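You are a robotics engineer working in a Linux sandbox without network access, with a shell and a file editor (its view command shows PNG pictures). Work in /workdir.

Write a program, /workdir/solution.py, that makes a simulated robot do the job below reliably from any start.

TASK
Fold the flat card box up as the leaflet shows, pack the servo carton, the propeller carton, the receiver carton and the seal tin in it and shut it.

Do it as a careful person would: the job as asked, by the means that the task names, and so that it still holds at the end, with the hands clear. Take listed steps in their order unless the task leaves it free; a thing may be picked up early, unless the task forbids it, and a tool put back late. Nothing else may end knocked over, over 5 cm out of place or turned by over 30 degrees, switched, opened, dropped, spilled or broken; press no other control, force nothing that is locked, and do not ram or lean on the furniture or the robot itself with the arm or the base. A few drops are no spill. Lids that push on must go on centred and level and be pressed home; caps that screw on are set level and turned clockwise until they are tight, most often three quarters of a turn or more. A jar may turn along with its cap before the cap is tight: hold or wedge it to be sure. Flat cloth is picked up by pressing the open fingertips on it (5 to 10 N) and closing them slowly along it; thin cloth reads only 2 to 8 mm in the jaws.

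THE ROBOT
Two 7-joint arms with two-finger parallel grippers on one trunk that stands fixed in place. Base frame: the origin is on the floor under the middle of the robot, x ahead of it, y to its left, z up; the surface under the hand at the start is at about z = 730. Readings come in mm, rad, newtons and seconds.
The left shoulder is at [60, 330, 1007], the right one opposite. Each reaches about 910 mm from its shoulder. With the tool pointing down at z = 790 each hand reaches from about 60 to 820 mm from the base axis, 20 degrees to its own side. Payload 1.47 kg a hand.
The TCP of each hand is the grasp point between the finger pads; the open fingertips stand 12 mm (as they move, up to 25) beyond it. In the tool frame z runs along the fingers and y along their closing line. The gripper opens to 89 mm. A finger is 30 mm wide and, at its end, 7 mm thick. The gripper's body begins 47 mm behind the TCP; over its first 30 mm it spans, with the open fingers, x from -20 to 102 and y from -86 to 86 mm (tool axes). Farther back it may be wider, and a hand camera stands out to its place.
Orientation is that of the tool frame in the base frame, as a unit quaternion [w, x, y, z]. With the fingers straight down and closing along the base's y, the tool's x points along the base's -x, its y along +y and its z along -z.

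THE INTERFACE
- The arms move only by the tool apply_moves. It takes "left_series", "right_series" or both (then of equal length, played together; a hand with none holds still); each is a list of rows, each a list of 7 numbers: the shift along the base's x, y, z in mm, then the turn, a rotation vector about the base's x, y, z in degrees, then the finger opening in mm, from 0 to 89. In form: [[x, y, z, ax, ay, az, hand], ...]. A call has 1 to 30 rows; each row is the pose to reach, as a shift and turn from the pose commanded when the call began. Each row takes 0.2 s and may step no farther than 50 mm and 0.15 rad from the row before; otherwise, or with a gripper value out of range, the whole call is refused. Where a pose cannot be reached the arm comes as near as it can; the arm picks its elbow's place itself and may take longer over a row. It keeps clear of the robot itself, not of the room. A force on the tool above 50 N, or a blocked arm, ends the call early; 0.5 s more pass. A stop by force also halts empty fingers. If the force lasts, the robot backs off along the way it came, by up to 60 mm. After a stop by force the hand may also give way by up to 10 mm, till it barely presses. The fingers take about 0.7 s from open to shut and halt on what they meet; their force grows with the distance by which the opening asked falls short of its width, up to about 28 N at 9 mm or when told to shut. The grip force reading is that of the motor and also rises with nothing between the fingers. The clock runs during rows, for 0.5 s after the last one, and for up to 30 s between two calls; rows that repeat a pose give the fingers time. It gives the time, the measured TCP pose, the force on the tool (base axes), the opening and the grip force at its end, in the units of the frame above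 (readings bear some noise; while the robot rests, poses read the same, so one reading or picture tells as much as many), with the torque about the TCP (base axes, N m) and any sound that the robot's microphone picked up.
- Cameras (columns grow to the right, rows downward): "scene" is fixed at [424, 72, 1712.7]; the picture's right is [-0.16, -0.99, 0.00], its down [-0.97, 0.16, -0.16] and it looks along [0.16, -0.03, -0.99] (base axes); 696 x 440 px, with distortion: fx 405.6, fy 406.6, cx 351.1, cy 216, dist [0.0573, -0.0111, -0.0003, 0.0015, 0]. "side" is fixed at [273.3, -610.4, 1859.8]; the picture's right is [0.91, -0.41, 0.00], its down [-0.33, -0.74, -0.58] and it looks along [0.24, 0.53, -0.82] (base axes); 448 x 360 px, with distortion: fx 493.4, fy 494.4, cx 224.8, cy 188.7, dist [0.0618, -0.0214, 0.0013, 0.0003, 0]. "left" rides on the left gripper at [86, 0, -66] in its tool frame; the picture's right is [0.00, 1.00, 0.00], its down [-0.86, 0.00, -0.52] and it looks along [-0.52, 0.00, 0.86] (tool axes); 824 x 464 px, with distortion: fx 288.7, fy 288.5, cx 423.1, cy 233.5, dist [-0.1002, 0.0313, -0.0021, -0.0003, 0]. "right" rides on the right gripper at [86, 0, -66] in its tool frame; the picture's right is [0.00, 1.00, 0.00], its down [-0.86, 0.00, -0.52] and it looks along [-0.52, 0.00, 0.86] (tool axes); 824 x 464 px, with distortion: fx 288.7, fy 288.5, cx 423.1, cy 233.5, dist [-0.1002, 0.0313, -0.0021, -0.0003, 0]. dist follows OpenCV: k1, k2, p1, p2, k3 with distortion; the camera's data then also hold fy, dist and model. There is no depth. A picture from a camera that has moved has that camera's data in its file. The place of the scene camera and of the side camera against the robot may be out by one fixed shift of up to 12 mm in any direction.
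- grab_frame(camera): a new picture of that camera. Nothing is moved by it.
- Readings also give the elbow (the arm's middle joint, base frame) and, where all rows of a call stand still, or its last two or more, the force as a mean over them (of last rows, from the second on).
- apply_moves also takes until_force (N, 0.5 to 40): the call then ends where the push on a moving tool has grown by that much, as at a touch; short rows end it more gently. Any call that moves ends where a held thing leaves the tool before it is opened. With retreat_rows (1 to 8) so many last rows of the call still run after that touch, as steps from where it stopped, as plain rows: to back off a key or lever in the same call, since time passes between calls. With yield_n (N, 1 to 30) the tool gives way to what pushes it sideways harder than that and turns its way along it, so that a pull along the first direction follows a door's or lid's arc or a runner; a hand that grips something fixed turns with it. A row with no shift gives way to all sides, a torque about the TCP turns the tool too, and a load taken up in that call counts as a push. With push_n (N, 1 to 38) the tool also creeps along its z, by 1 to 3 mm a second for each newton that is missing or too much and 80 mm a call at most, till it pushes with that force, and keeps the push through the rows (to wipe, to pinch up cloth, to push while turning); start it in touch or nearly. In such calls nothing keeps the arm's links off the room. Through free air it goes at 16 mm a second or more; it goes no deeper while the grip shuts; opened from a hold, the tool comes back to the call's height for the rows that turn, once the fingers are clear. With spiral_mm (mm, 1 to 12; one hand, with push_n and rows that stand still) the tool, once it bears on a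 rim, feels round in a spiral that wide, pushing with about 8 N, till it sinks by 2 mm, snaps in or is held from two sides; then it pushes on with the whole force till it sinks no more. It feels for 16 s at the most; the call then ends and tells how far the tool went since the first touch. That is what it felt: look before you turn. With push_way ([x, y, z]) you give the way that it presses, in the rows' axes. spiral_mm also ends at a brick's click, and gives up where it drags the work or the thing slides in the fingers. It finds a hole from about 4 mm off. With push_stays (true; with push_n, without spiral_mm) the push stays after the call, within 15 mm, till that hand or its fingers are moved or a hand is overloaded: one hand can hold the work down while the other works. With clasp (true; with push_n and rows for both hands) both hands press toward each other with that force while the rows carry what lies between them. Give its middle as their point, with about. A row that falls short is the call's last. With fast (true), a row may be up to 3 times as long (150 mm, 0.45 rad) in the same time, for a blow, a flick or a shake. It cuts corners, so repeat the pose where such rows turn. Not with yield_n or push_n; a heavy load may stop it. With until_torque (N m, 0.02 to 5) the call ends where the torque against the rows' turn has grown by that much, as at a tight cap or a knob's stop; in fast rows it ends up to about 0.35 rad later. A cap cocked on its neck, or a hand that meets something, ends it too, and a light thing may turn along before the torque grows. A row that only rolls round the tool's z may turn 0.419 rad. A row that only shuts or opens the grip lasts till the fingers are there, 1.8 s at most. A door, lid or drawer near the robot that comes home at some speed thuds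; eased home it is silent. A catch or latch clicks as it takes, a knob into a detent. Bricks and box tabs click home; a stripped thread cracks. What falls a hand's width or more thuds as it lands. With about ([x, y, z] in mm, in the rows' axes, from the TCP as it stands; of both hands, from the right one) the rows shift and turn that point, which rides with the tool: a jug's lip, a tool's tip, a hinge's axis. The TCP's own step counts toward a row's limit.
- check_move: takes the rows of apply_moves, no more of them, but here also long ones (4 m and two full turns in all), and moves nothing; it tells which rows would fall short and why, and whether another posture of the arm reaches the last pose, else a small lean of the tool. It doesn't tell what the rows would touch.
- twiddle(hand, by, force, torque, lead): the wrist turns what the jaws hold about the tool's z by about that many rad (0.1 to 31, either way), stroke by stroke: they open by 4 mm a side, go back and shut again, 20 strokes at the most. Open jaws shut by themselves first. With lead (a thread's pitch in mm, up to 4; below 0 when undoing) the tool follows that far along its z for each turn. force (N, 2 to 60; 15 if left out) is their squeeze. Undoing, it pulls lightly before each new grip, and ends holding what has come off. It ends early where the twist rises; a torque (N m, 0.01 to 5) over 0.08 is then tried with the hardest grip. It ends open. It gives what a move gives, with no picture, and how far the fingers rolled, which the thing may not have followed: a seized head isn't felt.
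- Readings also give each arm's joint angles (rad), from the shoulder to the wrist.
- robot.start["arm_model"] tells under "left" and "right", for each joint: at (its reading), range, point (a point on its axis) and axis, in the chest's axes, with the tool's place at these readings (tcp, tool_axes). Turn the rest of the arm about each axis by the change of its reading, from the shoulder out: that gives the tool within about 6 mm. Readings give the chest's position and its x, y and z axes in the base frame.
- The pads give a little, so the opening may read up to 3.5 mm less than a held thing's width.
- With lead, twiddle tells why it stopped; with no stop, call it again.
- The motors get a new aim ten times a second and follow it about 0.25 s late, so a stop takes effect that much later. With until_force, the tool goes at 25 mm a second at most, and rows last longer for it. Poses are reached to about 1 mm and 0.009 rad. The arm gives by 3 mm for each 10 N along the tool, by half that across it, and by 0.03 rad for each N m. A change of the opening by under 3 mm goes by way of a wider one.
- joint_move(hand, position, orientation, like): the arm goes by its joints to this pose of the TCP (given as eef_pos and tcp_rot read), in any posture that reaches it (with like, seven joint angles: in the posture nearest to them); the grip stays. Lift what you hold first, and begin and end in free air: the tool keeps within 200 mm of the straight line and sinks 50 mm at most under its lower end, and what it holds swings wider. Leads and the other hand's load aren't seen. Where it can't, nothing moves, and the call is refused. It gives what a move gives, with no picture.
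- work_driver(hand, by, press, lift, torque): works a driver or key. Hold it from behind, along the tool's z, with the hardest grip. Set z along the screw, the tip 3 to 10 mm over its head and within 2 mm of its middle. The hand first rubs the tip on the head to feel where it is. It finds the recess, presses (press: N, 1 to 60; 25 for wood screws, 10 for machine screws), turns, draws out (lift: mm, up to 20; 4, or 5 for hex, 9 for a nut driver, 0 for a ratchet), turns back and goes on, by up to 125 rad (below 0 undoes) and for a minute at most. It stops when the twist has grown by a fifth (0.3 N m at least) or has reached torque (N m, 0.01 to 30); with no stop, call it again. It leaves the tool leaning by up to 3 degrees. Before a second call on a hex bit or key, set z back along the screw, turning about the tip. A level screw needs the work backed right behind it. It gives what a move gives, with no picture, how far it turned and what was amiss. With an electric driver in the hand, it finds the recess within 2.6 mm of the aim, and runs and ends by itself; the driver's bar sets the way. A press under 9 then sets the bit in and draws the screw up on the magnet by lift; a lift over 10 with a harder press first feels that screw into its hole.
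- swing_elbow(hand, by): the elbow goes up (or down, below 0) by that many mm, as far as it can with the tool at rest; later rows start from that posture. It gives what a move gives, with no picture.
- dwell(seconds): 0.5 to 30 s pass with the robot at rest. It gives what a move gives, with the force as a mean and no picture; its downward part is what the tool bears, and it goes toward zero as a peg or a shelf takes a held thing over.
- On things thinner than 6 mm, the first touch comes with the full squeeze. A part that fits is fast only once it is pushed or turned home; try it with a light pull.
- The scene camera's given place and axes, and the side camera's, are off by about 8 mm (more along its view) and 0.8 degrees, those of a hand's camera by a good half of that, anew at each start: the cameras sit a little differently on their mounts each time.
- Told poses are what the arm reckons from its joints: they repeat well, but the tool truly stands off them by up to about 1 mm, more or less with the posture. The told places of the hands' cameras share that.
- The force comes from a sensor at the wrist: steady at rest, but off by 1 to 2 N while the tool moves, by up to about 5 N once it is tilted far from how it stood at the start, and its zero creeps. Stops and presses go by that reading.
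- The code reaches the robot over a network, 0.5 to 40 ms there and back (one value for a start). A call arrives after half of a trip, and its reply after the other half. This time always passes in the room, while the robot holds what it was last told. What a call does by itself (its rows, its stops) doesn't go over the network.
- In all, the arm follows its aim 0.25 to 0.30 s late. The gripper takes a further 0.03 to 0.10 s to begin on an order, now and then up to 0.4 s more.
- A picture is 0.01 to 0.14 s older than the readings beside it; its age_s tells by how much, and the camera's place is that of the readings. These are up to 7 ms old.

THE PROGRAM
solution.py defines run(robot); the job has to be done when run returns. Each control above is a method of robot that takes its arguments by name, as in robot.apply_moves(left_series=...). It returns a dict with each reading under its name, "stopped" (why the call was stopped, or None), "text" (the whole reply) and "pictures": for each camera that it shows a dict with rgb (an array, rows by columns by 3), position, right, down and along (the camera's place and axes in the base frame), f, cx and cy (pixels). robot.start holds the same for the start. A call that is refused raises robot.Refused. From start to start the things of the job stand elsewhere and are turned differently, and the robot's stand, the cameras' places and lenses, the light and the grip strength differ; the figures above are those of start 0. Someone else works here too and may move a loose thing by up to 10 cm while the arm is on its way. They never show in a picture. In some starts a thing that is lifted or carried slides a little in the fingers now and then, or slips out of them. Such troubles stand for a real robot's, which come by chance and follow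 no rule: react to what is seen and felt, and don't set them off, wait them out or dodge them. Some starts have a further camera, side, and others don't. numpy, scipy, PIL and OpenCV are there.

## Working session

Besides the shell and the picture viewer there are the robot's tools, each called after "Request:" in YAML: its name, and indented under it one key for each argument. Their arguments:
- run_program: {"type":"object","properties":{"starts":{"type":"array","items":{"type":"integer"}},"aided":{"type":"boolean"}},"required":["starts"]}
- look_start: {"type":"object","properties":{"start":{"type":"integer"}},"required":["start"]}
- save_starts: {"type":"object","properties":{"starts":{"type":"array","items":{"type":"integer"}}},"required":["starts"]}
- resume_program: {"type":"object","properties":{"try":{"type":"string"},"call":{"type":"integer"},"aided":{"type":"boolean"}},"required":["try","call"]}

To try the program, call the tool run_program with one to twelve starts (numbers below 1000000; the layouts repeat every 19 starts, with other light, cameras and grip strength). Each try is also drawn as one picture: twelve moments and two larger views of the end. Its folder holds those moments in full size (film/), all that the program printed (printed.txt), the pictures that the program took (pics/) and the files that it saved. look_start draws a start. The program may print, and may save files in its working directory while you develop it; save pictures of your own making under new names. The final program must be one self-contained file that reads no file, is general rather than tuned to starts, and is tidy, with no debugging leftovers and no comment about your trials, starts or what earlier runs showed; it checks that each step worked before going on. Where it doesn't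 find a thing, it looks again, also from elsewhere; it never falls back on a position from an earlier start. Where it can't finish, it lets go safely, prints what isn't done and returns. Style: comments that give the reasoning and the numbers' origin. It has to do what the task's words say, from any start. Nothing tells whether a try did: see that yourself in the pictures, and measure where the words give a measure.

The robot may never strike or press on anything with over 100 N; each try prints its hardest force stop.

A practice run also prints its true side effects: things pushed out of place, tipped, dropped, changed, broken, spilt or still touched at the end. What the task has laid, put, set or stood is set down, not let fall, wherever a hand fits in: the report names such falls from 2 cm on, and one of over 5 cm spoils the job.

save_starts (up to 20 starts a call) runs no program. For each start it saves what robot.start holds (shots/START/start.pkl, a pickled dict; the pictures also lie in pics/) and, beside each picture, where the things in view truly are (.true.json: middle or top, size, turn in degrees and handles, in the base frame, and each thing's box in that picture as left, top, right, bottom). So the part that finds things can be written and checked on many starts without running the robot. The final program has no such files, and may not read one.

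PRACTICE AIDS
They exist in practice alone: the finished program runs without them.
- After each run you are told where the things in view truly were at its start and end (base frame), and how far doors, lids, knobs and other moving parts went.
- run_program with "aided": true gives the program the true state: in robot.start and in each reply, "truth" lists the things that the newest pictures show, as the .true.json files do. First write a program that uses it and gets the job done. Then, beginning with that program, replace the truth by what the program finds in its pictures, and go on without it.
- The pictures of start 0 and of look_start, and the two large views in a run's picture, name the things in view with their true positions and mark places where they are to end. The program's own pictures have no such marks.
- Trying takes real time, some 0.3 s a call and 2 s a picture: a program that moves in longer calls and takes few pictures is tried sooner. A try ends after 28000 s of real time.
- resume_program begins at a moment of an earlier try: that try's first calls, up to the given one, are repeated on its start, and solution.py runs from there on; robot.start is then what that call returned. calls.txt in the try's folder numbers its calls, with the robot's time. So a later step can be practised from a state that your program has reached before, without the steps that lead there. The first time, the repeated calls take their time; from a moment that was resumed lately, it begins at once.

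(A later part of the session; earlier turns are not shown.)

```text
truly, at the end (base frame, mm): flat card box middle [423.0, 110.0, 731.0], turned -90.0 degrees; servo carton middle [397.0, 143.0, 743.0], turned 0.0 degrees; flat card box inside top [425.0, 110.0, 733.0], turned -90.0 degrees; propeller carton middle [455.0, 76.0, 742.0], turned 180.0 degrees; seal tin middle [456.0, 146.0, 742.0], turned -7.0 degrees; flat card box right lid wing middle [427.0, 31.0, 761.0], turned to 91.6 degrees (shut 90.0, open 0.0); flat card box left lid wing middle [428.0, 188.0, 761.0], turned to 93.3 degrees (shut 90.0, open 0.0); flat card box right side middle [423.0, 26.0, 756.0], turned to 90.1 degrees (shut 90.0, open 0.0); flat card box left side middle [423.0, 194.0, 756.0], turned to 89.6 degrees (shut 90.0, open 0.0); flat card box right back ear middle [497.0, 53.0, 755.0], turned to 89.4 degrees (shut 90.0, open 0.0); flat card box left back ear middle [497.0, 167.0, 756.0], turned to 89.4 degrees (shut 90.0, open 0.0); flat card box lid middle [430.0, 110.0, 779.0], turned to 93.0 degrees (shut 90.0, open 0.0); flat card box right front ear middle [350.0, 55.0, 755.0], turned to 89.6 degrees (shut 90.0, open 0.0); flat card box left front ear middle [350.0, 164.0, 756.0], turned to 89.6 degrees (shut 90.0, open 0.0); flat card box wall top middle [350.0, 110.0, 780.0], turned to 86.1 degrees (shut 90.0, open 0.0); flat card box lid flap middle [358.0, 110.0, 759.0], turned to 86.6 degrees (shut 90.0, open 0.0)
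truly, parts that move: flat card box left front ear turns from 90 (shut) to 0 (open) degrees: -0 at the start, -30 to 149.4 on the way, 89.6 at the end; flat card box wall top turns from 90 (shut) to 0 (open) degrees: -0 at the start, -0 to 98.2 on the way, 86.1 at the end; flat card box inner wall turns from 90 (shut) to 0 (open) degrees: 0 at the start, 0 to 109.4 on the way, 93.1 at the end; flat card box front wall turns from 90 (shut) to 0 (open) degrees: -0 at the start, -0 to 90.5 on the way, 89.4 at the end; flat card box left side turns from 90 (shut) to 0 (open) degrees: 0 at the start, 0 to 147.1 on the way, 89.6 at the end; flat card box right front ear turns from 90 (shut) to 0 (open) degrees: -0 at the start, -27.9 to 149.3 on the way, 89.6 at the end; flat card box left back ear turns from 90 (shut) to 0 (open) degrees: 0 at the start, -30 to 152.1 on the way, 89.4 at the end; flat card box left lid wing turns from 90 (shut) to 0 (open) degrees: 0 at the start, 0 to 155.9 on the way, 93.3 at the end
Trying again: the fingers did not shut on the servo carton
The box is folded, packed and shut.

start 75: the program ran to its end; ended at 951 s after 416 calls; force stops 0; side effects: none; picture: runs/051_start75/film.png
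truly, at the start (base frame, mm): flat card box middle [362.0, 238.0, 731.0], turned -86.0 degrees; servo carton middle [274.0, -16.0, 740.0], turned 115.0 degrees; flat card box inside top [364.0, 238.0, 733.0], turned -86.0 degrees; propeller carton middle [397.0, 0.0, 739.0], turned 10.0 degrees; receiver carton middle [648.0, 21.0, 739.0], turned -3.0 degrees; seal tin middle [518.0, -8.0, 739.0], turned -132.0 degrees; blue test plug middle [437.0, 467.0, 736.0], turned 90.0 degrees; blue test plug middle [437.0, 513.0, 736.0], turned 90.0 degrees; flat card box left back ear middle [455.0, 353.0, 731.0], turned to 0.0 degrees (shut 90.0, open 0.0); flat card box left lid wing middle [555.0, 349.0, 731.0], turned to 0.0 degrees (shut 90.0, open 0.0); yellow test plug middle [437.0, 562.0, 736.0], turned 90.0 degrees; blue test lead middle [342.0, 491.0, 733.0]; flat card box left side middle [355.0, 346.0, 731.0], turned to 0.0 degrees (shut 90.0, open 0.0); club t-shirt middle [516.0, -334.0, 732.0], its own corners (two of the hem, then the upper outer ends) [[271.0, -189.0, 732.0], [300.0, -520.0, 732.0], [653.0, -576.0, 733.0], [609.0, -73.0, 733.0]], the middle of its top edge [718.0, -317.0, 732.0], 100% lying open; yellow test plug middle [437.0, 608.0, 736.0], turned 90.0 degrees; flat card box back wall middle [463.0, 245.0, 731.0], turned to -0.0 degrees (shut 90.0, open 0.0)
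truly, at the end (base frame, mm): flat card box middle [424.0, 109.0, 731.0], turned -90.0 degrees; servo carton middle [397.0, 142.0, 743.0], turned -1.0 degrees; flat card box inside top [425.0, 109.0, 733.0], turned -90.0 degrees; propeller carton middle [455.0, 145.0, 742.0], turned 0.0 degrees; receiver carton middle [396.0, 77.0, 742.0], turned -1.0 degrees; seal tin middle [455.0, 75.0, 742.0], turned -171.0 degrees; flat card box right lid wing middle [428.0, 30.0, 760.0], turned to 90.1 degrees (shut 90.0, open 0.0); flat card box left lid wing middle [428.0, 188.0, 760.0], turned to 93.4 degrees (shut 90.0, open 0.0); flat card box right side middle [423.0, 25.0, 756.0], turned to 90.0 degrees (shut 90.0, open 0.0); flat card box left side middle [424.0, 193.0, 756.0], turned to 89.7 degrees (shut 90.0, open 0.0); flat card box right back ear middle [497.0, 52.0, 755.0], turned to 89.5 degrees (shut 90.0, open 0.0); flat card box left back ear middle [497.0, 166.0, 756.0], turned to 89.4 degrees (shut 90.0, open 0.0); flat card box lid middle [431.0, 109.0, 779.0], turned to 93.2 degrees (shut 90.0, open 0.0); flat card box right front ear middle [350.0, 55.0, 756.0], turned to 89.6 degrees (shut 90.0, open 0.0); flat card box left front ear middle [350.0, 164.0, 756.0], turned to 89.6 degrees (shut 90.0, open 0.0); flat card box wall top middle [350.0, 109.0, 780.0], turned to 85.0 degrees (shut 90.0, open 0.0)
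truly, parts that move: flat card box left back ear turns from 90 (shut) to 0 (open) degrees: 0 at the start, -27.9 to 152.7 on the way, 89.4 at the end; flat card box left lid wing turns from 90 (shut) to 0 (open) degrees: 0 at the start, 0 to 156 on the way, 93.4 at the end; flat card box left side turns from 90 (shut) to 0 (open) degrees: 0 at the start, 0 to 146.6 on the way, 89.7 at the end; flat card box back wall turns from 90 (shut) to 0 (open) degrees: -0 at the start, -0.2 to 90.5 on the way, 87.4 at the end; flat card box left front ear turns from 90 (shut) to 0 (open) degrees: -0 at the start, -27.9 to 146.4 on the way, 89.6 at the end; flat card box front wall turns from 90 (shut) to 0 (open) degrees: -0 at the start, -0 to 90.5 on the way, 89.4 at the end; flat card box right side turns from 90 (shut) to 0 (open) degrees: 0 at the start, 0 to 148.6 on the way, 90 at the end; flat card box right front ear turns from 90 (shut) to 0 (open) degrees: -0 at the start, -36.5 to 151.2 on the way, 89.6 at the end
Trying again: the box has moved
The box is folded, packed and shut.

start 101: the program ran to its end; ended at 931 s after 404 calls; force stops 0; side effects: none; picture: runs/051_start101/film.png
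truly, at the start (base frame, mm): flat card box middle [447.0, 163.0, 731.0], turned -96.0 degrees; servo carton middle [294.0, -159.0, 740.0], turned 65.0 degrees; flat card box inside top [449.0, 163.0, 733.0], turned -96.0 degrees; propeller carton middle [355.0, -16.0, 739.0], turned -174.0 degrees; receiver carton middle [474.0, -173.0, 739.0], turned 169.0 degrees; seal tin middle [563.0, -130.0, 739.0], turned 88.0 degrees; flat card box front wall middle [347.0, 175.0, 731.0], turned to -0.0 degrees (shut 90.0, open 0.0); flat card box left side middle [459.0, 271.0, 731.0], turned to 0.0 degrees (shut 90.0, open 0.0); flat card box left front ear middle [357.0, 282.0, 731.0], turned to -0.0 degrees (shut 90.0, open 0.0); flat card box wall top middle [320.0, 178.0, 731.0], turned to -0.0 degrees (shut 90.0, open 0.0); flat card box inner wall middle [293.0, 181.0, 731.0], turned to -0.0 degrees (shut 90.0, open 0.0); flat card box right side middle [435.0, 56.0, 731.0], turned to 0.0 degrees (shut 90.0, open 0.0); flat card box back wall middle [547.0, 152.0, 731.0], turned to -0.0 degrees (shut 90.0, open 0.0); flat card box right back ear middle [534.0, 45.0, 731.0], turned to 0.0 degrees (shut 90.0, open 0.0); flat card box left back ear middle [559.0, 259.0, 731.0], turned to 0.0 degrees (shut 90.0, open 0.0); blue test plug middle [437.0, 367.0, 736.0], turned 90.0 degrees
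truly, at the end (base frame, mm): flat card box middle [423.0, 110.0, 731.0], turned -90.0 degrees; servo carton middle [396.0, 143.0, 743.0], turned 0.0 degrees; flat card box inside top [424.0, 110.0, 733.0], turned -90.0 degrees; propeller carton middle [454.0, 144.0, 742.0], turned 180.0 degrees; receiver carton middle [395.0, 78.0, 742.0], turned 179.0 degrees; seal tin middle [454.0, 75.0, 742.0], turned 73.0 degrees; flat card box right lid wing middle [427.0, 29.0, 761.0], turned to 87.8 degrees (shut 90.0, open 0.0); flat card box left lid wing middle [427.0, 188.0, 761.0], turned to 92.7 degrees (shut 90.0, open 0.0); flat card box right side middle [423.0, 26.0, 756.0], turned to 89.9 degrees (shut 90.0, open 0.0); flat card box left side middle [423.0, 194.0, 756.0], turned to 89.5 degrees (shut 90.0, open 0.0); flat card box right back ear middle [496.0, 52.0, 755.0], turned to 89.6 degrees (shut 90.0, open 0.0); flat card box left back ear middle [496.0, 167.0, 756.0], turned to 89.4 degrees (shut 90.0, open 0.0); flat card box lid middle [430.0, 110.0, 779.0], turned to 93.1 degrees (shut 90.0, open 0.0); flat card box right front ear middle [349.0, 55.0, 756.0], turned to 89.6 degrees (shut 90.0, open 0.0); flat card box left front ear middle [350.0, 165.0, 756.0], turned to 89.6 degrees (shut 90.0, open 0.0); flat card box wall top middle [349.0, 110.0, 780.0], turned to 85.3 degrees (shut 90.0, open 0.0)
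truly, parts that move: flat card box front wall turns from 90 (shut) to 0 (open) degrees: -0 at the start, -0 to 90.6 on the way, 89.4 at the end; flat card box left side turns from 90 (shut) to 0 (open) degrees: 0 at the start, 0 to 147.5 on the way, 89.5 at the end; flat card box left front ear turns from 90 (shut) to 0 (open) degrees: -0 at the start, -31.7 to 148 on the way, 89.6 at the end; flat card box wall top turns from 90 (shut) to 0 (open) degrees: -0 at the start, -0 to 98 on the way, 85.3 at the end; flat card box inner wall turns from 90 (shut) to 0 (open) degrees: -0 at the start, -0 to 109.1 on the way, 93.8 at the end; flat card box right side turns from 90 (shut) to 0 (open) degrees: 0 at the start, 0 to 146.5 on the way, 89.9 at the end; flat card box back wall turns from 90 (shut) to 0 (open) degrees: -0 at the start, -0.2 to 90.5 on the way, 87.4 at the end; flat card box right back ear turns from 90 (shut) to 0 (open) degrees: 0 at the start, -27.9 to 154.2 on the way, 89.6 at the end
The box is folded, packed and shut.

start 202: the program ran to its end; ended at 935 s after 403 calls; force stops 0; side effects: none; picture: runs/051_start202/film.png
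truly, at the start (base frame, mm): flat card box middle [389.0, 165.0, 731.0], turned -98.0 degrees; servo carton middle [286.0, -154.0, 740.0], turned -1.0 degrees; flat card box inside top [391.0, 165.0, 733.0], turned -98.0 degrees; propeller carton middle [384.0, -30.0, 739.0], turned 79.0 degrees; receiver carton middle [414.0, -125.0, 739.0], turned -109.0 degrees; seal tin middle [565.0, -91.0, 739.0], turned -49.0 degrees; flat card box left back ear middle [504.0, 258.0, 731.0], turned to 0.0 degrees (shut 90.0, open 0.0); flat card box back wall middle [489.0, 151.0, 731.0], turned to -0.0 degrees (shut 90.0, open 0.0); flat card box left side middle [404.0, 272.0, 731.0], turned to 0.0 degrees (shut 90.0, open 0.0); flat card box left lid wing middle [600.0, 234.0, 731.0], turned to 0.0 degrees (shut 90.0, open 0.0); flat card box lid middle [584.0, 137.0, 731.0], turned to 0.0 degrees (shut 90.0, open 0.0); blue test plug middle [437.0, 367.0, 736.0], turned 90.0 degrees; flat card box right back ear middle [473.0, 44.0, 731.0], turned to 0.0 degrees (shut 90.0, open 0.0); flat card box left front ear middle [303.0, 286.0, 731.0], turned to -0.0 degrees (shut 90.0, open 0.0); flat card box front wall middle [289.0, 179.0, 731.0], turned to -0.0 degrees (shut 90.0, open 0.0); flat card box right side middle [374.0, 58.0, 731.0], turned to 0.0 degrees (shut 90.0, open 0.0)
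truly, at the end (base frame, mm): flat card box middle [423.0, 110.0, 731.0], turned -90.0 degrees; servo carton middle [397.0, 79.0, 743.0], turned -1.0 degrees; flat card box inside top [425.0, 110.0, 733.0], turned -90.0 degrees; propeller carton middle [455.0, 144.0, 742.0], turned 0.0 degrees; receiver carton middle [398.0, 142.0, 742.0], turned 179.0 degrees; seal tin middle [455.0, 74.0, 742.0], turned -75.0 degrees; flat card box right lid wing middle [427.0, 31.0, 760.0], turned to 90.7 degrees (shut 90.0, open 0.0); flat card box left lid wing middle [428.0, 188.0, 760.0], turned to 94.3 degrees (shut 90.0, open 0.0); flat card box left side middle [424.0, 194.0, 756.0], turned to 89.8 degrees (shut 90.0, open 0.0); flat card box right side middle [422.0, 26.0, 756.0], turned to 90.0 degrees (shut 90.0, open 0.0); flat card box left back ear middle [497.0, 167.0, 756.0], turned to 89.4 degrees (shut 90.0, open 0.0); flat card box right back ear middle [496.0, 52.0, 755.0], turned to 89.5 degrees (shut 90.0, open 0.0); flat card box lid middle [430.0, 110.0, 779.0], turned to 93.2 degrees (shut 90.0, open 0.0); flat card box left front ear middle [350.0, 166.0, 756.0], turned to 89.6 degrees (shut 90.0, open 0.0); flat card box right front ear middle [349.0, 56.0, 756.0], turned to 89.6 degrees (shut 90.0, open 0.0); flat card box wall top middle [350.0, 111.0, 780.0], turned to 84.9 degrees (shut 90.0, open 0.0)
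truly, parts that move: flat card box left back ear turns from 90 (shut) to 0 (open) degrees: 0 at the start, -30.3 to 150.4 on the way, 89.4 at the end; flat card box back wall turns from 90 (shut) to 0 (open) degrees: -0 at the start, -0.1 to 90.5 on the way, 87.4 at the end; flat card box left side turns from 90 (shut) to 0 (open) degrees: 0 at the start, 0 to 147.2 on the way, 89.8 at the end; flat card box left lid wing turns from 90 (shut) to 0 (open) degrees: 0 at the start, 0 to 157.5 on the way, 94.3 at the end; flat card box lid turns from 90 (shut) to 0 (open) degrees: 0 at the start, -0.5 to 93.2 on the way, 93.2 at the end; flat card box right back ear turns from 90 (shut) to 0 (open) degrees: 0 at the start, -28.4 to 153.4 on the way, 89.5 at the end; flat card box left front ear turns from 90 (shut) to 0 (open) degrees: -0 at the start, -30.3 to 148.6 on the way, 89.6 at the end; flat card box front wall turns from 90 (shut) to 0 (open) degrees: -0 at the start, -0 to 90.5 on the way, 89.4 at the end
The box is folded, packed and shut.

start 303: the program ran to its end; ended at 924 s after 394 calls; force stops 0; side effects: none; picture: runs/051_start303/film.png
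truly, at the start (base frame, mm): flat card box middle [362.0, 238.0, 731.0], turned -86.0 degrees; servo carton middle [274.0, -17.0, 740.0], turned 115.0 degrees; flat card box inside top [364.0, 238.0, 733.0], turned -86.0 degrees; propeller carton middle [397.0, 0.0, 739.0], turned 10.0 degrees; receiver carton middle [648.0, 21.0, 739.0], turned -3.0 degrees; seal tin middle [518.0, -8.0, 739.0], turned -132.0 degrees; flat card box left back ear middle [455.0, 352.0, 731.0], turned to 0.0 degrees (shut 90.0, open 0.0); flat card box left side middle [355.0, 346.0, 731.0], turned to 0.0 degrees (shut 90.0, open 0.0); flat card box back wall middle [463.0, 245.0, 731.0], turned to -0.0 degrees (shut 90.0, open 0.0); flat card box left lid wing middle [555.0, 349.0, 731.0], turned to 0.0 degrees (shut 90.0, open 0.0); blue test plug middle [437.0, 467.0, 736.0], turned 90.0 degrees; flat card box lid middle [558.0, 251.0, 731.0], turned to -0.0 degrees (shut 90.0, open 0.0); blue test plug middle [437.0, 513.0, 736.0], turned 90.0 degrees; blue test lead middle [342.0, 490.0, 733.0]; flat card box left front ear middle [253.0, 339.0, 731.0], turned to -0.0 degrees (shut 90.0, open 0.0); flat card box right back ear middle [469.0, 137.0, 731.0], turned to 0.0 degrees (shut 90.0, open 0.0)
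truly, at the end (base frame, mm): flat card box middle [424.0, 109.0, 731.0], turned -90.0 degrees; servo carton middle [399.0, 142.0, 743.0], turned -1.0 degrees; flat card box inside top [426.0, 109.0, 733.0], turned -90.0 degrees; propeller carton middle [457.0, 145.0, 742.0], turned 0.0 degrees; receiver carton middle [397.0, 78.0, 742.0], turned 0.0 degrees; flat card box left lid wing middle [428.0, 188.0, 761.0], turned to 92.2 degrees (shut 90.0, open 0.0); flat card box right lid wing middle [428.0, 30.0, 761.0], turned to 89.1 degrees (shut 90.0, open 0.0); flat card box left side middle [424.0, 193.0, 756.0], turned to 89.8 degrees (shut 90.0, open 0.0); flat card box right side middle [424.0, 25.0, 756.0], turned to 89.8 degrees (shut 90.0, open 0.0); flat card box left back ear middle [498.0, 166.0, 756.0], turned to 89.4 degrees (shut 90.0, open 0.0); flat card box right back ear middle [498.0, 52.0, 756.0], turned to 89.6 degrees (shut 90.0, open 0.0); flat card box lid middle [431.0, 109.0, 779.0], turned to 92.6 degrees (shut 90.0, open 0.0); flat card box left front ear middle [351.0, 164.0, 756.0], turned to 89.6 degrees (shut 90.0, open 0.0); flat card box right front ear middle [351.0, 54.0, 756.0], turned to 89.6 degrees (shut 90.0, open 0.0); flat card box wall top middle [351.0, 109.0, 780.0], turned to 85.3 degrees (shut 90.0, open 0.0); flat card box lid flap middle [359.0, 109.0, 760.0], turned to 87.0 degrees (shut 90.0, open 0.0)
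truly, parts that move: flat card box left back ear turns from 90 (shut) to 0 (open) degrees: 0 at the start, -32.1 to 153.8 on the way, 89.4 at the end; flat card box left side turns from 90 (shut) to 0 (open) degrees: 0 at the start, 0 to 147.6 on the way, 89.8 at the end; flat card box back wall turns from 90 (shut) to 0 (open) degrees: -0 at the start, -0.2 to 90.5 on the way, 87.4 at the end; flat card box left lid wing turns from 90 (shut) to 0 (open) degrees: 0 at the start, 0 to 154.1 on the way, 92.2 at the end; flat card box lid turns from 90 (shut) to 0 (open) degrees: -0 at the start, -0.6 to 92.6 on the way, 92.6 at the end; flat card box left front ear turns from 90 (shut) to 0 (open) degrees: -0 at the start, -32.2 to 150 on the way, 89.6 at the end; flat card box right back ear turns from 90 (shut) to 0 (open) degrees: 0 at the start, -31.9 to 152.3 on the way, 89.6 at the end; flat card box front wall turns from 90 (shut) to 0 (open) degrees: -0 at the start, -0 to 90.5 on the way, 89.4 at the end
The box is folded, packed and shut.

start 404: the program ran to its end; ended at 1228 s after 514 calls; force stops 0; side effects: none; picture: runs/051_start404/film.png
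truly, at the start (base frame, mm): flat card box middle [424.0, 156.0, 731.0], turned -75.0 degrees; servo carton middle [282.0, -158.0, 740.0], turned 179.0 degrees; flat card box inside top [426.0, 156.0, 733.0], turned -75.0 degrees; propeller carton middle [406.0, -58.0, 739.0], turned -86.0 degrees; receiver carton middle [595.0, 0.0, 739.0], turned 20.0 degrees; seal tin middle [561.0, -84.0, 739.0], turned -161.0 degrees; flat card box back wall middle [522.0, 182.0, 731.0], turned to -0.0 degrees (shut 90.0, open 0.0); flat card box right side middle [453.0, 52.0, 731.0], turned to 0.0 degrees (shut 90.0, open 0.0); flat card box front wall middle [327.0, 130.0, 731.0], turned to -0.0 degrees (shut 90.0, open 0.0); flat card box left side middle [396.0, 260.0, 731.0], turned to 0.0 degrees (shut 90.0, open 0.0); flat card box right back ear middle [549.0, 78.0, 731.0], turned to 0.0 degrees (shut 90.0, open 0.0); flat card box wall top middle [301.0, 123.0, 731.0], turned to 0.0 degrees (shut 90.0, open 0.0); flat card box left back ear middle [493.0, 286.0, 731.0], turned to 0.0 degrees (shut 90.0, open 0.0); flat card box right front ear middle [354.0, 25.0, 731.0], turned to -0.0 degrees (shut 90.0, open 0.0); flat card box left front ear middle [297.0, 234.0, 731.0], turned to -0.0 degrees (shut 90.0, open 0.0); flat card box inner wall middle [275.0, 116.0, 731.0], turned to 0.0 degrees (shut 90.0, open 0.0)
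truly, at the end (base frame, mm): flat card box middle [395.0, 109.0, 731.0], turned -89.0 degrees; servo carton middle [365.0, 143.0, 743.0], turned -180.0 degrees; flat card box inside top [397.0, 109.0, 733.0], turned -89.0 degrees; propeller carton middle [425.0, 146.0, 742.0], turned -91.0 degrees; receiver carton middle [362.0, 79.0, 742.0], turned -1.0 degrees; seal tin middle [424.0, 76.0, 742.0], turned 168.0 degrees; flat card box left lid wing middle [513.0, 189.0, 843.0], turned to 93.0 degrees (shut 90.0, open 0.0); flat card box right lid wing middle [515.0, 27.0, 843.0], turned to 75.8 degrees (shut 90.0, open 0.0); flat card box lid flap middle [539.0, 111.0, 912.0], turned to 74.1 degrees (shut 90.0, open 0.0); flat card box left side middle [394.0, 193.0, 756.0], turned to 89.6 degrees (shut 90.0, open 0.0); flat card box right side middle [396.0, 25.0, 756.0], turned to 88.9 degrees (shut 90.0, open 0.0); flat card box lid middle [530.0, 111.0, 834.0], turned to 22.5 degrees (shut 90.0, open 0.0); flat card box left back ear middle [468.0, 167.0, 756.0], turned to 88.3 degrees (shut 90.0, open 0.0); flat card box right back ear middle [469.0, 53.0, 756.0], turned to 89.0 degrees (shut 90.0, open 0.0); flat card box right front ear middle [322.0, 53.0, 756.0], turned to 89.9 degrees (shut 90.0, open 0.0); flat card box left front ear middle [321.0, 163.0, 756.0], turned to 89.6 degrees (shut 90.0, open 0.0)
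truly, parts that move: flat card box back wall turns from 90 (shut) to 0 (open) degrees: -0 at the start, -0.2 to 91.3 on the way, 46.9 at the end; flat card box right side turns from 90 (shut) to 0 (open) degrees: 0 at the start, 0 to 147 on the way, 88.9 at the end; flat card box front wall turns from 90 (shut) to 0 (open) degrees: -0 at the start, -0 to 90.6 on the way, 89.4 at the end; flat card box left side turns from 90 (shut) to 0 (open) degrees: 0 at the start, 0 to 148.5 on the way, 89.6 at the end; flat card box right back ear turns from 90 (shut) to 0 (open) degrees: 0 at the start, -29.3 to 151.2 on the way, 89 at the end; flat card box wall top turns from 90 (shut) to 0 (open) degrees: 0 at the start, 0 to 98.2 on the way, 85.1 at the end; flat card box left back ear turns from 90 (shut) to 0 (open) degrees: 0 at the start, -36.3 to 150.2 on the way, 88.3 at the end; flat card box right front ear turns from 90 (shut) to 0 (open) degrees: -0 at the start, -29.3 to 151.4 on the way, 89.9 at the end
Stopped: the lid is not shut. Not done: shutting the lid

start 505: the program ran to its end; ended at 983 s after 427 calls; force stops 0; side effects: none; picture: runs/051_start505/film.png
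truly, at the start (base frame, mm): flat card box middle [343.0, 236.0, 731.0], turned -90.0 degrees; servo carton middle [265.0, 47.0, 740.0], turned -35.0 degrees; flat card box inside top [345.0, 236.0, 733.0], turned -90.0 degrees; propeller carton middle [432.0, -2.0, 739.0], turned 174.0 degrees; receiver carton middle [538.0, 17.0, 739.0], turned 46.0 degrees; seal tin middle [624.0, 4.0, 739.0], turned -127.0 degrees; club t-shirt middle [516.0, -334.0, 732.0], its own corners (two of the hem, then the upper outer ends) [[271.0, -189.0, 732.0], [300.0, -521.0, 732.0], [653.0, -576.0, 733.0], [609.0, -73.0, 733.0]], the middle of its top edge [718.0, -317.0, 732.0], 100% lying open; flat card box left side middle [343.0, 345.0, 731.0], turned to 0.0 degrees (shut 90.0, open 0.0); flat card box left back ear middle [443.0, 345.0, 731.0], turned to 0.0 degrees (shut 90.0, open 0.0); blue test plug middle [437.0, 467.0, 736.0], turned 90.0 degrees; flat card box back wall middle [444.0, 237.0, 731.0], turned to -0.0 degrees (shut 90.0, open 0.0); blue test lead middle [342.0, 490.0, 733.0]; flat card box left front ear middle [240.0, 344.0, 731.0], turned to -0.0 degrees (shut 90.0, open 0.0); flat card box left lid wing middle [542.0, 335.0, 731.0], turned to 0.0 degrees (shut 90.0, open 0.0); blue test plug middle [437.0, 513.0, 736.0], turned 90.0 degrees; flat card box front wall middle [242.0, 236.0, 731.0], turned to -0.0 degrees (shut 90.0, open 0.0)
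truly, at the end (base frame, mm): flat card box middle [425.0, 111.0, 731.0], turned -89.0 degrees; servo carton middle [397.0, 78.0, 743.0], turned -179.0 degrees; flat card box inside top [427.0, 111.0, 733.0], turned -89.0 degrees; propeller carton middle [457.0, 145.0, 742.0], turned 90.0 degrees; receiver carton middle [397.0, 142.0, 742.0], turned 1.0 degrees; seal tin middle [456.0, 76.0, 742.0], turned -156.0 degrees; flat card box right lid wing middle [431.0, 31.0, 761.0], turned to 90.3 degrees (shut 90.0, open 0.0); flat card box left lid wing middle [429.0, 189.0, 761.0], turned to 93.8 degrees (shut 90.0, open 0.0); flat card box right side middle [426.0, 27.0, 756.0], turned to 89.8 degrees (shut 90.0, open 0.0); flat card box left side middle [425.0, 195.0, 756.0], turned to 89.6 degrees (shut 90.0, open 0.0); flat card box left back ear middle [498.0, 169.0, 756.0], turned to 89.4 degrees (shut 90.0, open 0.0); flat card box right back ear middle [499.0, 54.0, 756.0], turned to 89.5 degrees (shut 90.0, open 0.0); flat card box lid middle [433.0, 111.0, 779.0], turned to 93.1 degrees (shut 90.0, open 0.0); flat card box right front ear middle [353.0, 55.0, 756.0], turned to 89.6 degrees (shut 90.0, open 0.0); flat card box left front ear middle [352.0, 165.0, 756.0], turned to 89.6 degrees (shut 90.0, open 0.0); flat card box wall top middle [352.0, 110.0, 780.0], turned to 85.8 degrees (shut 90.0, open 0.0)
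truly, parts that move: flat card box left side turns from 90 (shut) to 0 (open) degrees: 0 at the start, 0 to 146.7 on the way, 89.6 at the end; flat card box left back ear turns from 90 (shut) to 0 (open) degrees: 0 at the start, -27.9 to 150.8 on the way, 89.4 at the end; flat card box back wall turns from 90 (shut) to 0 (open) degrees: -0 at the start, -0.1 to 90.5 on the way, 87.4 at the end; flat card box left front ear turns from 90 (shut) to 0 (open) degrees: -0 at the start, -28 to 147.8 on the way, 89.6 at the end; flat card box left lid wing turns from 90 (shut) to 0 (open) degrees: 0 at the start, 0 to 156.9 on the way, 93.8 at the end; flat card box front wall turns from 90 (shut) to 0 (open) degrees: -0 at the start, -0 to 90.6 on the way, 89.4 at the end; flat card box right side turns from 90 (shut) to 0 (open) degrees: 0 at the start, 0 to 146.7 on the way, 89.8 at the end; flat card box right front ear turns from 90 (shut) to 0 (open) degrees: -0 at the start, -28.1 to 152.1 on the way, 89.6 at the end
Trying again: the receiver carton slipped out
The box is folded, packed and shut.
```

View /workdir/runs/051_start404/film.png

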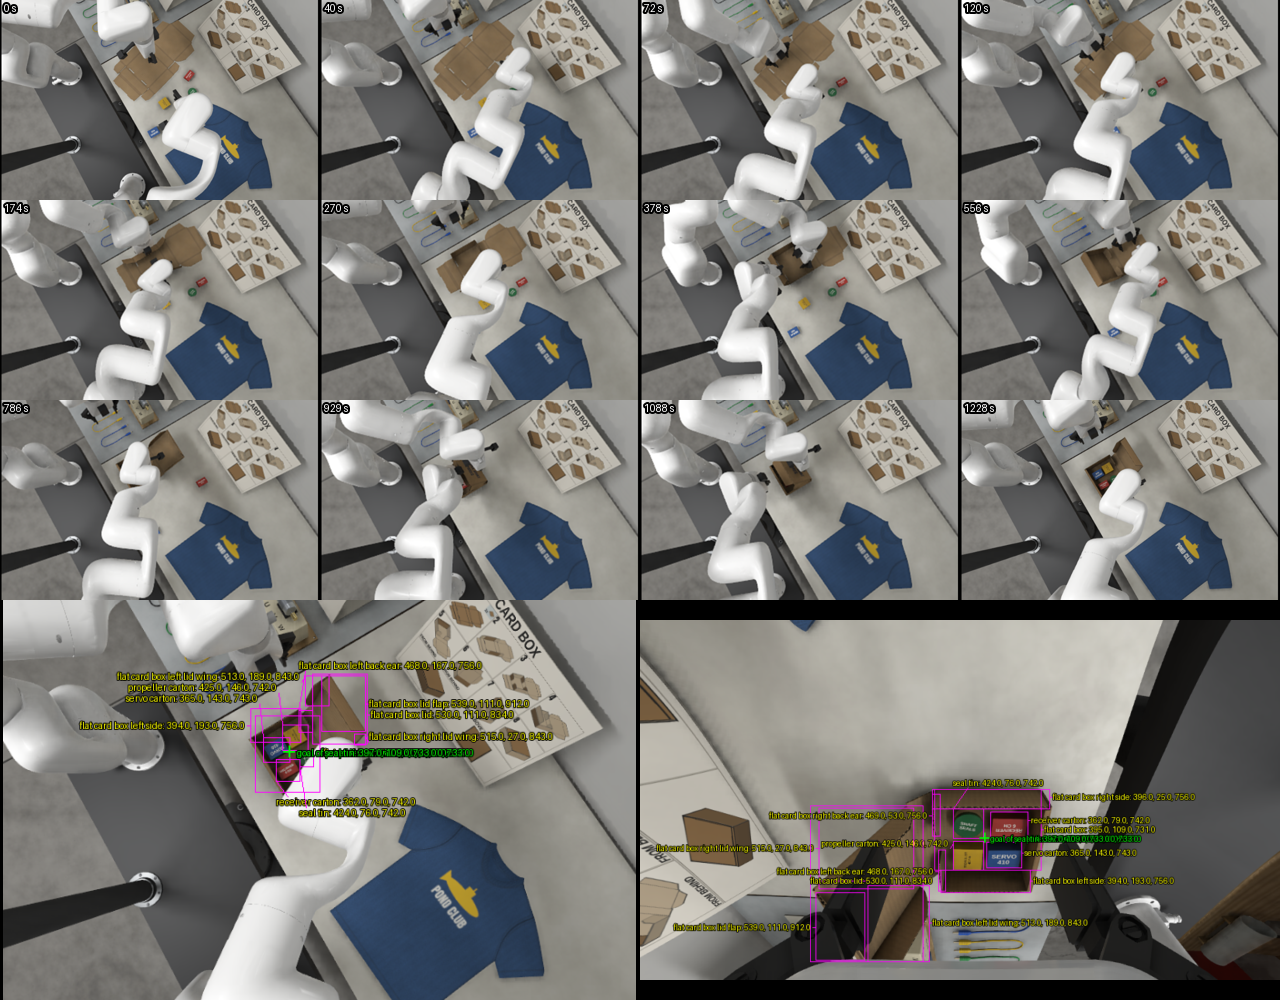

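```bash
cd /workdir; ls runs/051_start404/pics | grep png | tr '\n' ' '; echo; sed -n 200,520p runs/051_start404/calls.txt | awk '{printf "%s %s %s; ", $1,$2,substr($4,1,2)}'
```

```text
000_left.png 000_right.png 000_scene.png 000_side.png 006_left.png 007_right.png 010_left.png 011_right.png 013_left.png 014_right.png 020_right.png 022_right.png 027_right.png 036_right.png 041_right.png 068_left.png 069_right.png 072_left.png 081_left.png 082_right.png 085_left.png 089_left.png 112_left.png 113_right.png 116_left.png 120_left.png 139_left.png 140_right.png 143_right.png 147_right.png 166_left.png 167_right.png 169_right.png 174_right.png 189_right.png 212_left.png 213_right.png 215_right.png 225_left.png 226_right.png 228_right.png 233_right.png 246_left.png 247_right.png 249_right.png 253_right.png 276_left.png 277_right.png 279_left.png 283_left.png 306_left.png 307_right.png 309_left.png 313_left.png 334_left.png 335_right.png 338_right.png 347_left.png 348_right.png 352_right.png 355_right.png 359_right.png 361_left.png 369_right.png 373_right.png 375_left.png 384_right.png 388_right.png 390_left.png 398_right.png 402_right.png 405_left.png 413_right.png 416_right.png 424_left.png 425_right.png 430_left.png 452_left.png 453_right.png 455_right.png 463_left.png 464_right.png 468_left.png 491_left.png 492_right.png 494_right.png 502_left.png 503_right.png 507_left.png 528_left.png 529_right.png 531_right.png 540_left.png 541_right.png 545_left.png 567_left.png 568_right.png 
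200 459.0 ap; 201 479.5 dw; 202 482.7 ap; 203 483.5 ap; 204 484.7 ap; 205 486.5 ap; 206 488.0 ap; 207 490.4 ap; 208 490.5 gr; 209 490.6 gr; 210 493.9 ap; 211 493.9 gr; 212 495.6 ap; 213 497.4 ap; 214 498.6 ap; 215 498.7 gr; 216 504.5 ap; 217 506.9 ap; 218 508.8 ap; 219 509.6 ap; 220 511.9 ap; 221 513.3 ap; 222 517.3 ap; 223 518.9 ap; 224 520.5 ap; 225 521.8 ap; 226 524.2 ap; 227 529.2 ap; 228 530.4 ap; 229 556.0 dw; 230 558.7 ap; 231 559.9 ap; 232 561.1 ap; 233 562.9 ap; 234 564.3 ap; 235 567.9 ap; 236 567.9 gr; 237 568.0 gr; 238 571.3 ap; 239 571.3 gr; 240 573.1 ap; 241 574.9 ap; 242 576.1 ap; 243 576.1 gr; 244 581.4 ap; 245 583.8 ap; 246 585.7 ap; 247 586.5 ap; 248 588.7 ap; 249 589.9 ap; 250 593.9 ap; 251 595.4 ap; 252 597.0 ap; 253 598.4 ap; 254 600.8 ap; 255 605.8 ap; 256 607.0 ap; 257 632.5 dw; 258 635.3 ap; 259 637.1 ap; 260 638.4 ap; 261 640.1 ap; 262 642.3 ap; 263 646.5 ap; 264 646.6 gr; 265 646.7 gr; 266 649.9 ap; 267 650.0 gr; 268 651.7 ap; 269 653.5 ap; 270 654.7 ap; 271 654.7 gr; 272 659.3 ap; 273 661.2 ap; 274 662.0 ap; 275 664.4 ap; 276 665.8 ap; 277 669.8 ap; 278 671.2 ap; 279 672.8 ap; 280 674.1 ap; 281 676.5 ap; 282 679.5 ap; 283 705.1 dw; 284 707.0 ap; 285 708.0 ap; 286 709.3 ap; 287 711.1 ap; 288 712.6 ap; 289 716.8 ap; 290 716.9 gr; 291 717.0 gr; 292 718.2 ap; 293 722.6 ap; 294 722.6 gr; 295 724.2 ap; 296 726.0 ap; 297 731.0 ap; 298 731.7 ap; 299 733.3 ap; 300 734.9 ap; 301 736.1 ap; 302 740.2 ap; 303 740.3 gr; 304 740.4 gr; 305 745.9 ap; 306 747.5 ap; 307 747.5 gr; 308 749.5 ap; 309 753.8 ap; 310 753.9 gr; 311 755.2 ap; 312 757.0 ap; 313 758.5 ap; 314 758.6 gr; 315 760.7 ap; 316 760.7 gr; 317 763.9 ap; 318 765.1 ap; 319 767.8 ap; 320 769.4 ap; 321 771.0 ap; 322 772.3 ap; 323 775.9 ap; 324 776.0 gr; 325 777.2 ap; 326 779.0 ap; 327 780.6 ap; 328 780.7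 gr; 329 783.4 ap; 330 783.4 gr; 331 786.0 ap; 332 787.3 ap; 333 789.8 ap; 334 791.4 ap; 335 793.0 ap; 336 794.6 ap; 337 798.1 ap; 338 798.2 gr; 339 799.5 ap; 340 801.3 ap; 341 802.9 ap; 342 802.9 gr; 343 805.6 ap; 344 805.6 gr; 345 808.8 ap; 346 810.0 ap; 347 812.7 ap; 348 814.3 ap; 349 815.9 ap; 350 817.3 ap; 351 821.5 ap; 352 821.5 gr; 353 822.8 ap; 354 824.6 ap; 355 826.4 ap; 356 826.4 gr; 357 830.3 ap; 358 830.3 gr; 359 832.9 ap; 360 834.1 ap; 361 836.8 ap; 362 838.4 ap; 363 840.0 ap; 364 841.4 ap; 365 845.5 ap; 366 845.6 gr; 367 846.7 ap; 368 851.3 ap; 369 851.4 gr; 370 853.1 ap; 371 854.9 ap; 372 858.1 ap; 373 859.9 ap; 374 861.3 ap; 375 862.5 ap; 376 866.2 ap; 377 866.3 gr; 378 866.4 gr; 379 872.4 ap; 380 876.4 ap; 381 879.1 ap; 382 879.2 gr; 383 884.1 ap; 384 885.5 ap; 385 890.5 ap; 386 895.5 ap; 387 896.7 ap; 388 898.0 ap; 389 899.2 ap; 390 903.4 ap; 391 907.6 ap; 392 909.8 ap; 393 912.0 ap; 394 913.4 ap; 395 915.8 ap; 396 918.1 ap; 397 928.6 dw; 398 930.0 ap; 399 932.0 ap; 400 933.0 ap; 401 938.5 ap; 402 942.5 ap; 403 942.6 gr; 404 942.7 gr; 405 947.7 ap; 406 947.8 gr; 407 949.5 ap; 408 951.3 ap; 409 954.5 ap; 410 956.1 ap; 411 957.5 ap; 412 958.7 ap; 413 962.5 ap; 414 962.5 gr; 415 962.6 gr; 416 968.0 ap; 417 972.0 ap; 418 974.7 ap; 419 974.8 gr; 420 979.7 ap; 421 981.1 ap; 422 986.1 ap; 423 990.9 ap; 424 992.2 ap; 425 993.4 ap; 426 997.6 ap; 427 1001.8 ap; 428 1004.0 ap; 429 1006.2 ap; 430 1007.6 ap; 431 1010.0 ap; 432 1012.2 ap; 433 1022.7 dw; 434 1024.1 ap; 435 1026.1 ap; 436 1027.1 ap; 437 1032.6 ap; 438 1036.6 ap; 439 1037.7 jo; 440 1037.7 gr; 441 1037.9 gr; 442 1042.8 ap; 443 1042.9 gr; 444 1044.7 ap; 445 1046.4 ap; 446 1049.6 ap; 447 1051.2 ap; 448 1052.6 ap; 449 1053.9 ap; 450 1057.7 ap; 451 1057.8 gr; 452 1057.9 gr; 453 1063.9 ap; 454 1067.9 ap; 455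 1070.7 ap; 456 1070.7 gr; 457 1075.6 ap; 458 1077.0 ap; 459 1082.0 ap; 460 1086.8 ap; 461 1088.2 ap; 462 1089.3 ap; 463 1093.5 ap; 464 1097.7 ap; 465 1099.9 ap; 466 1102.1 ap; 467 1103.5 ap; 468 1105.9 ap; 469 1108.1 ap; 470 1118.6 dw; 471 1120.0 ap; 472 1122.0 ap; 473 1123.0 ap; 474 1128.5 ap; 475 1132.5 ap; 476 1132.6 gr; 477 1132.7 gr; 478 1137.1 ap; 479 1137.2 gr; 480 1138.9 ap; 481 1140.7 ap; 482 1143.9 ap; 483 1145.5 ap; 484 1146.8 ap; 485 1148.0 ap; 486 1151.8 ap; 487 1151.9 gr; 488 1152.0 gr; 489 1158.0 ap; 490 1162.0 ap; 491 1164.7 ap; 492 1164.8 gr; 493 1169.7 ap; 494 1171.1 ap; 495 1176.1 ap; 496 1181.1 ap; 497 1182.5 ap; 498 1183.6 ap; 499 1187.8 ap; 500 1192.0 ap; 501 1194.2 ap; 502 1196.4 ap; 503 1197.8 ap; 504 1200.2 ap; 505 1202.4 ap; 506 1212.9 dw; 507 1214.3 ap; 508 1216.4 ap; 509 1217.6 ap; 510 1223.1 ap; 511 1227.1 ap; 512 1228.3 jo; 513 1228.3 gr; 514 1228.4 gr; 
```

```bash
cd /workdir && ls runs/051_start404/film; python3 - <<'EOF'
import cv2,numpy as np
ims=[]
for n in ['276_left','277_right','424_left','425_right','452_left','453_right']:
    im=cv2.imread(f'runs/051_start404/pics/{n}.png')[100:464,130:730]
    im=cv2.convertScaleAbs(im,alpha=1.3)
    cv2.putText(im,n,(5,20),0,0.6,(0,0,255),2); ims.append(im)
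cv2.imwrite('/tmp/m1.png',np.vstack([np.hstack(ims[i:i+2]) for i in (0,2,4)]))
EOF
```

```text
00_0s.png
01_40s.png
02_72s.png
03_120s.png
04_174s.png
05_270s.png
06_378s.png
07_556s.png
08_786s.png
09_929s.png
10_1088s.png
11_1228s.png
```

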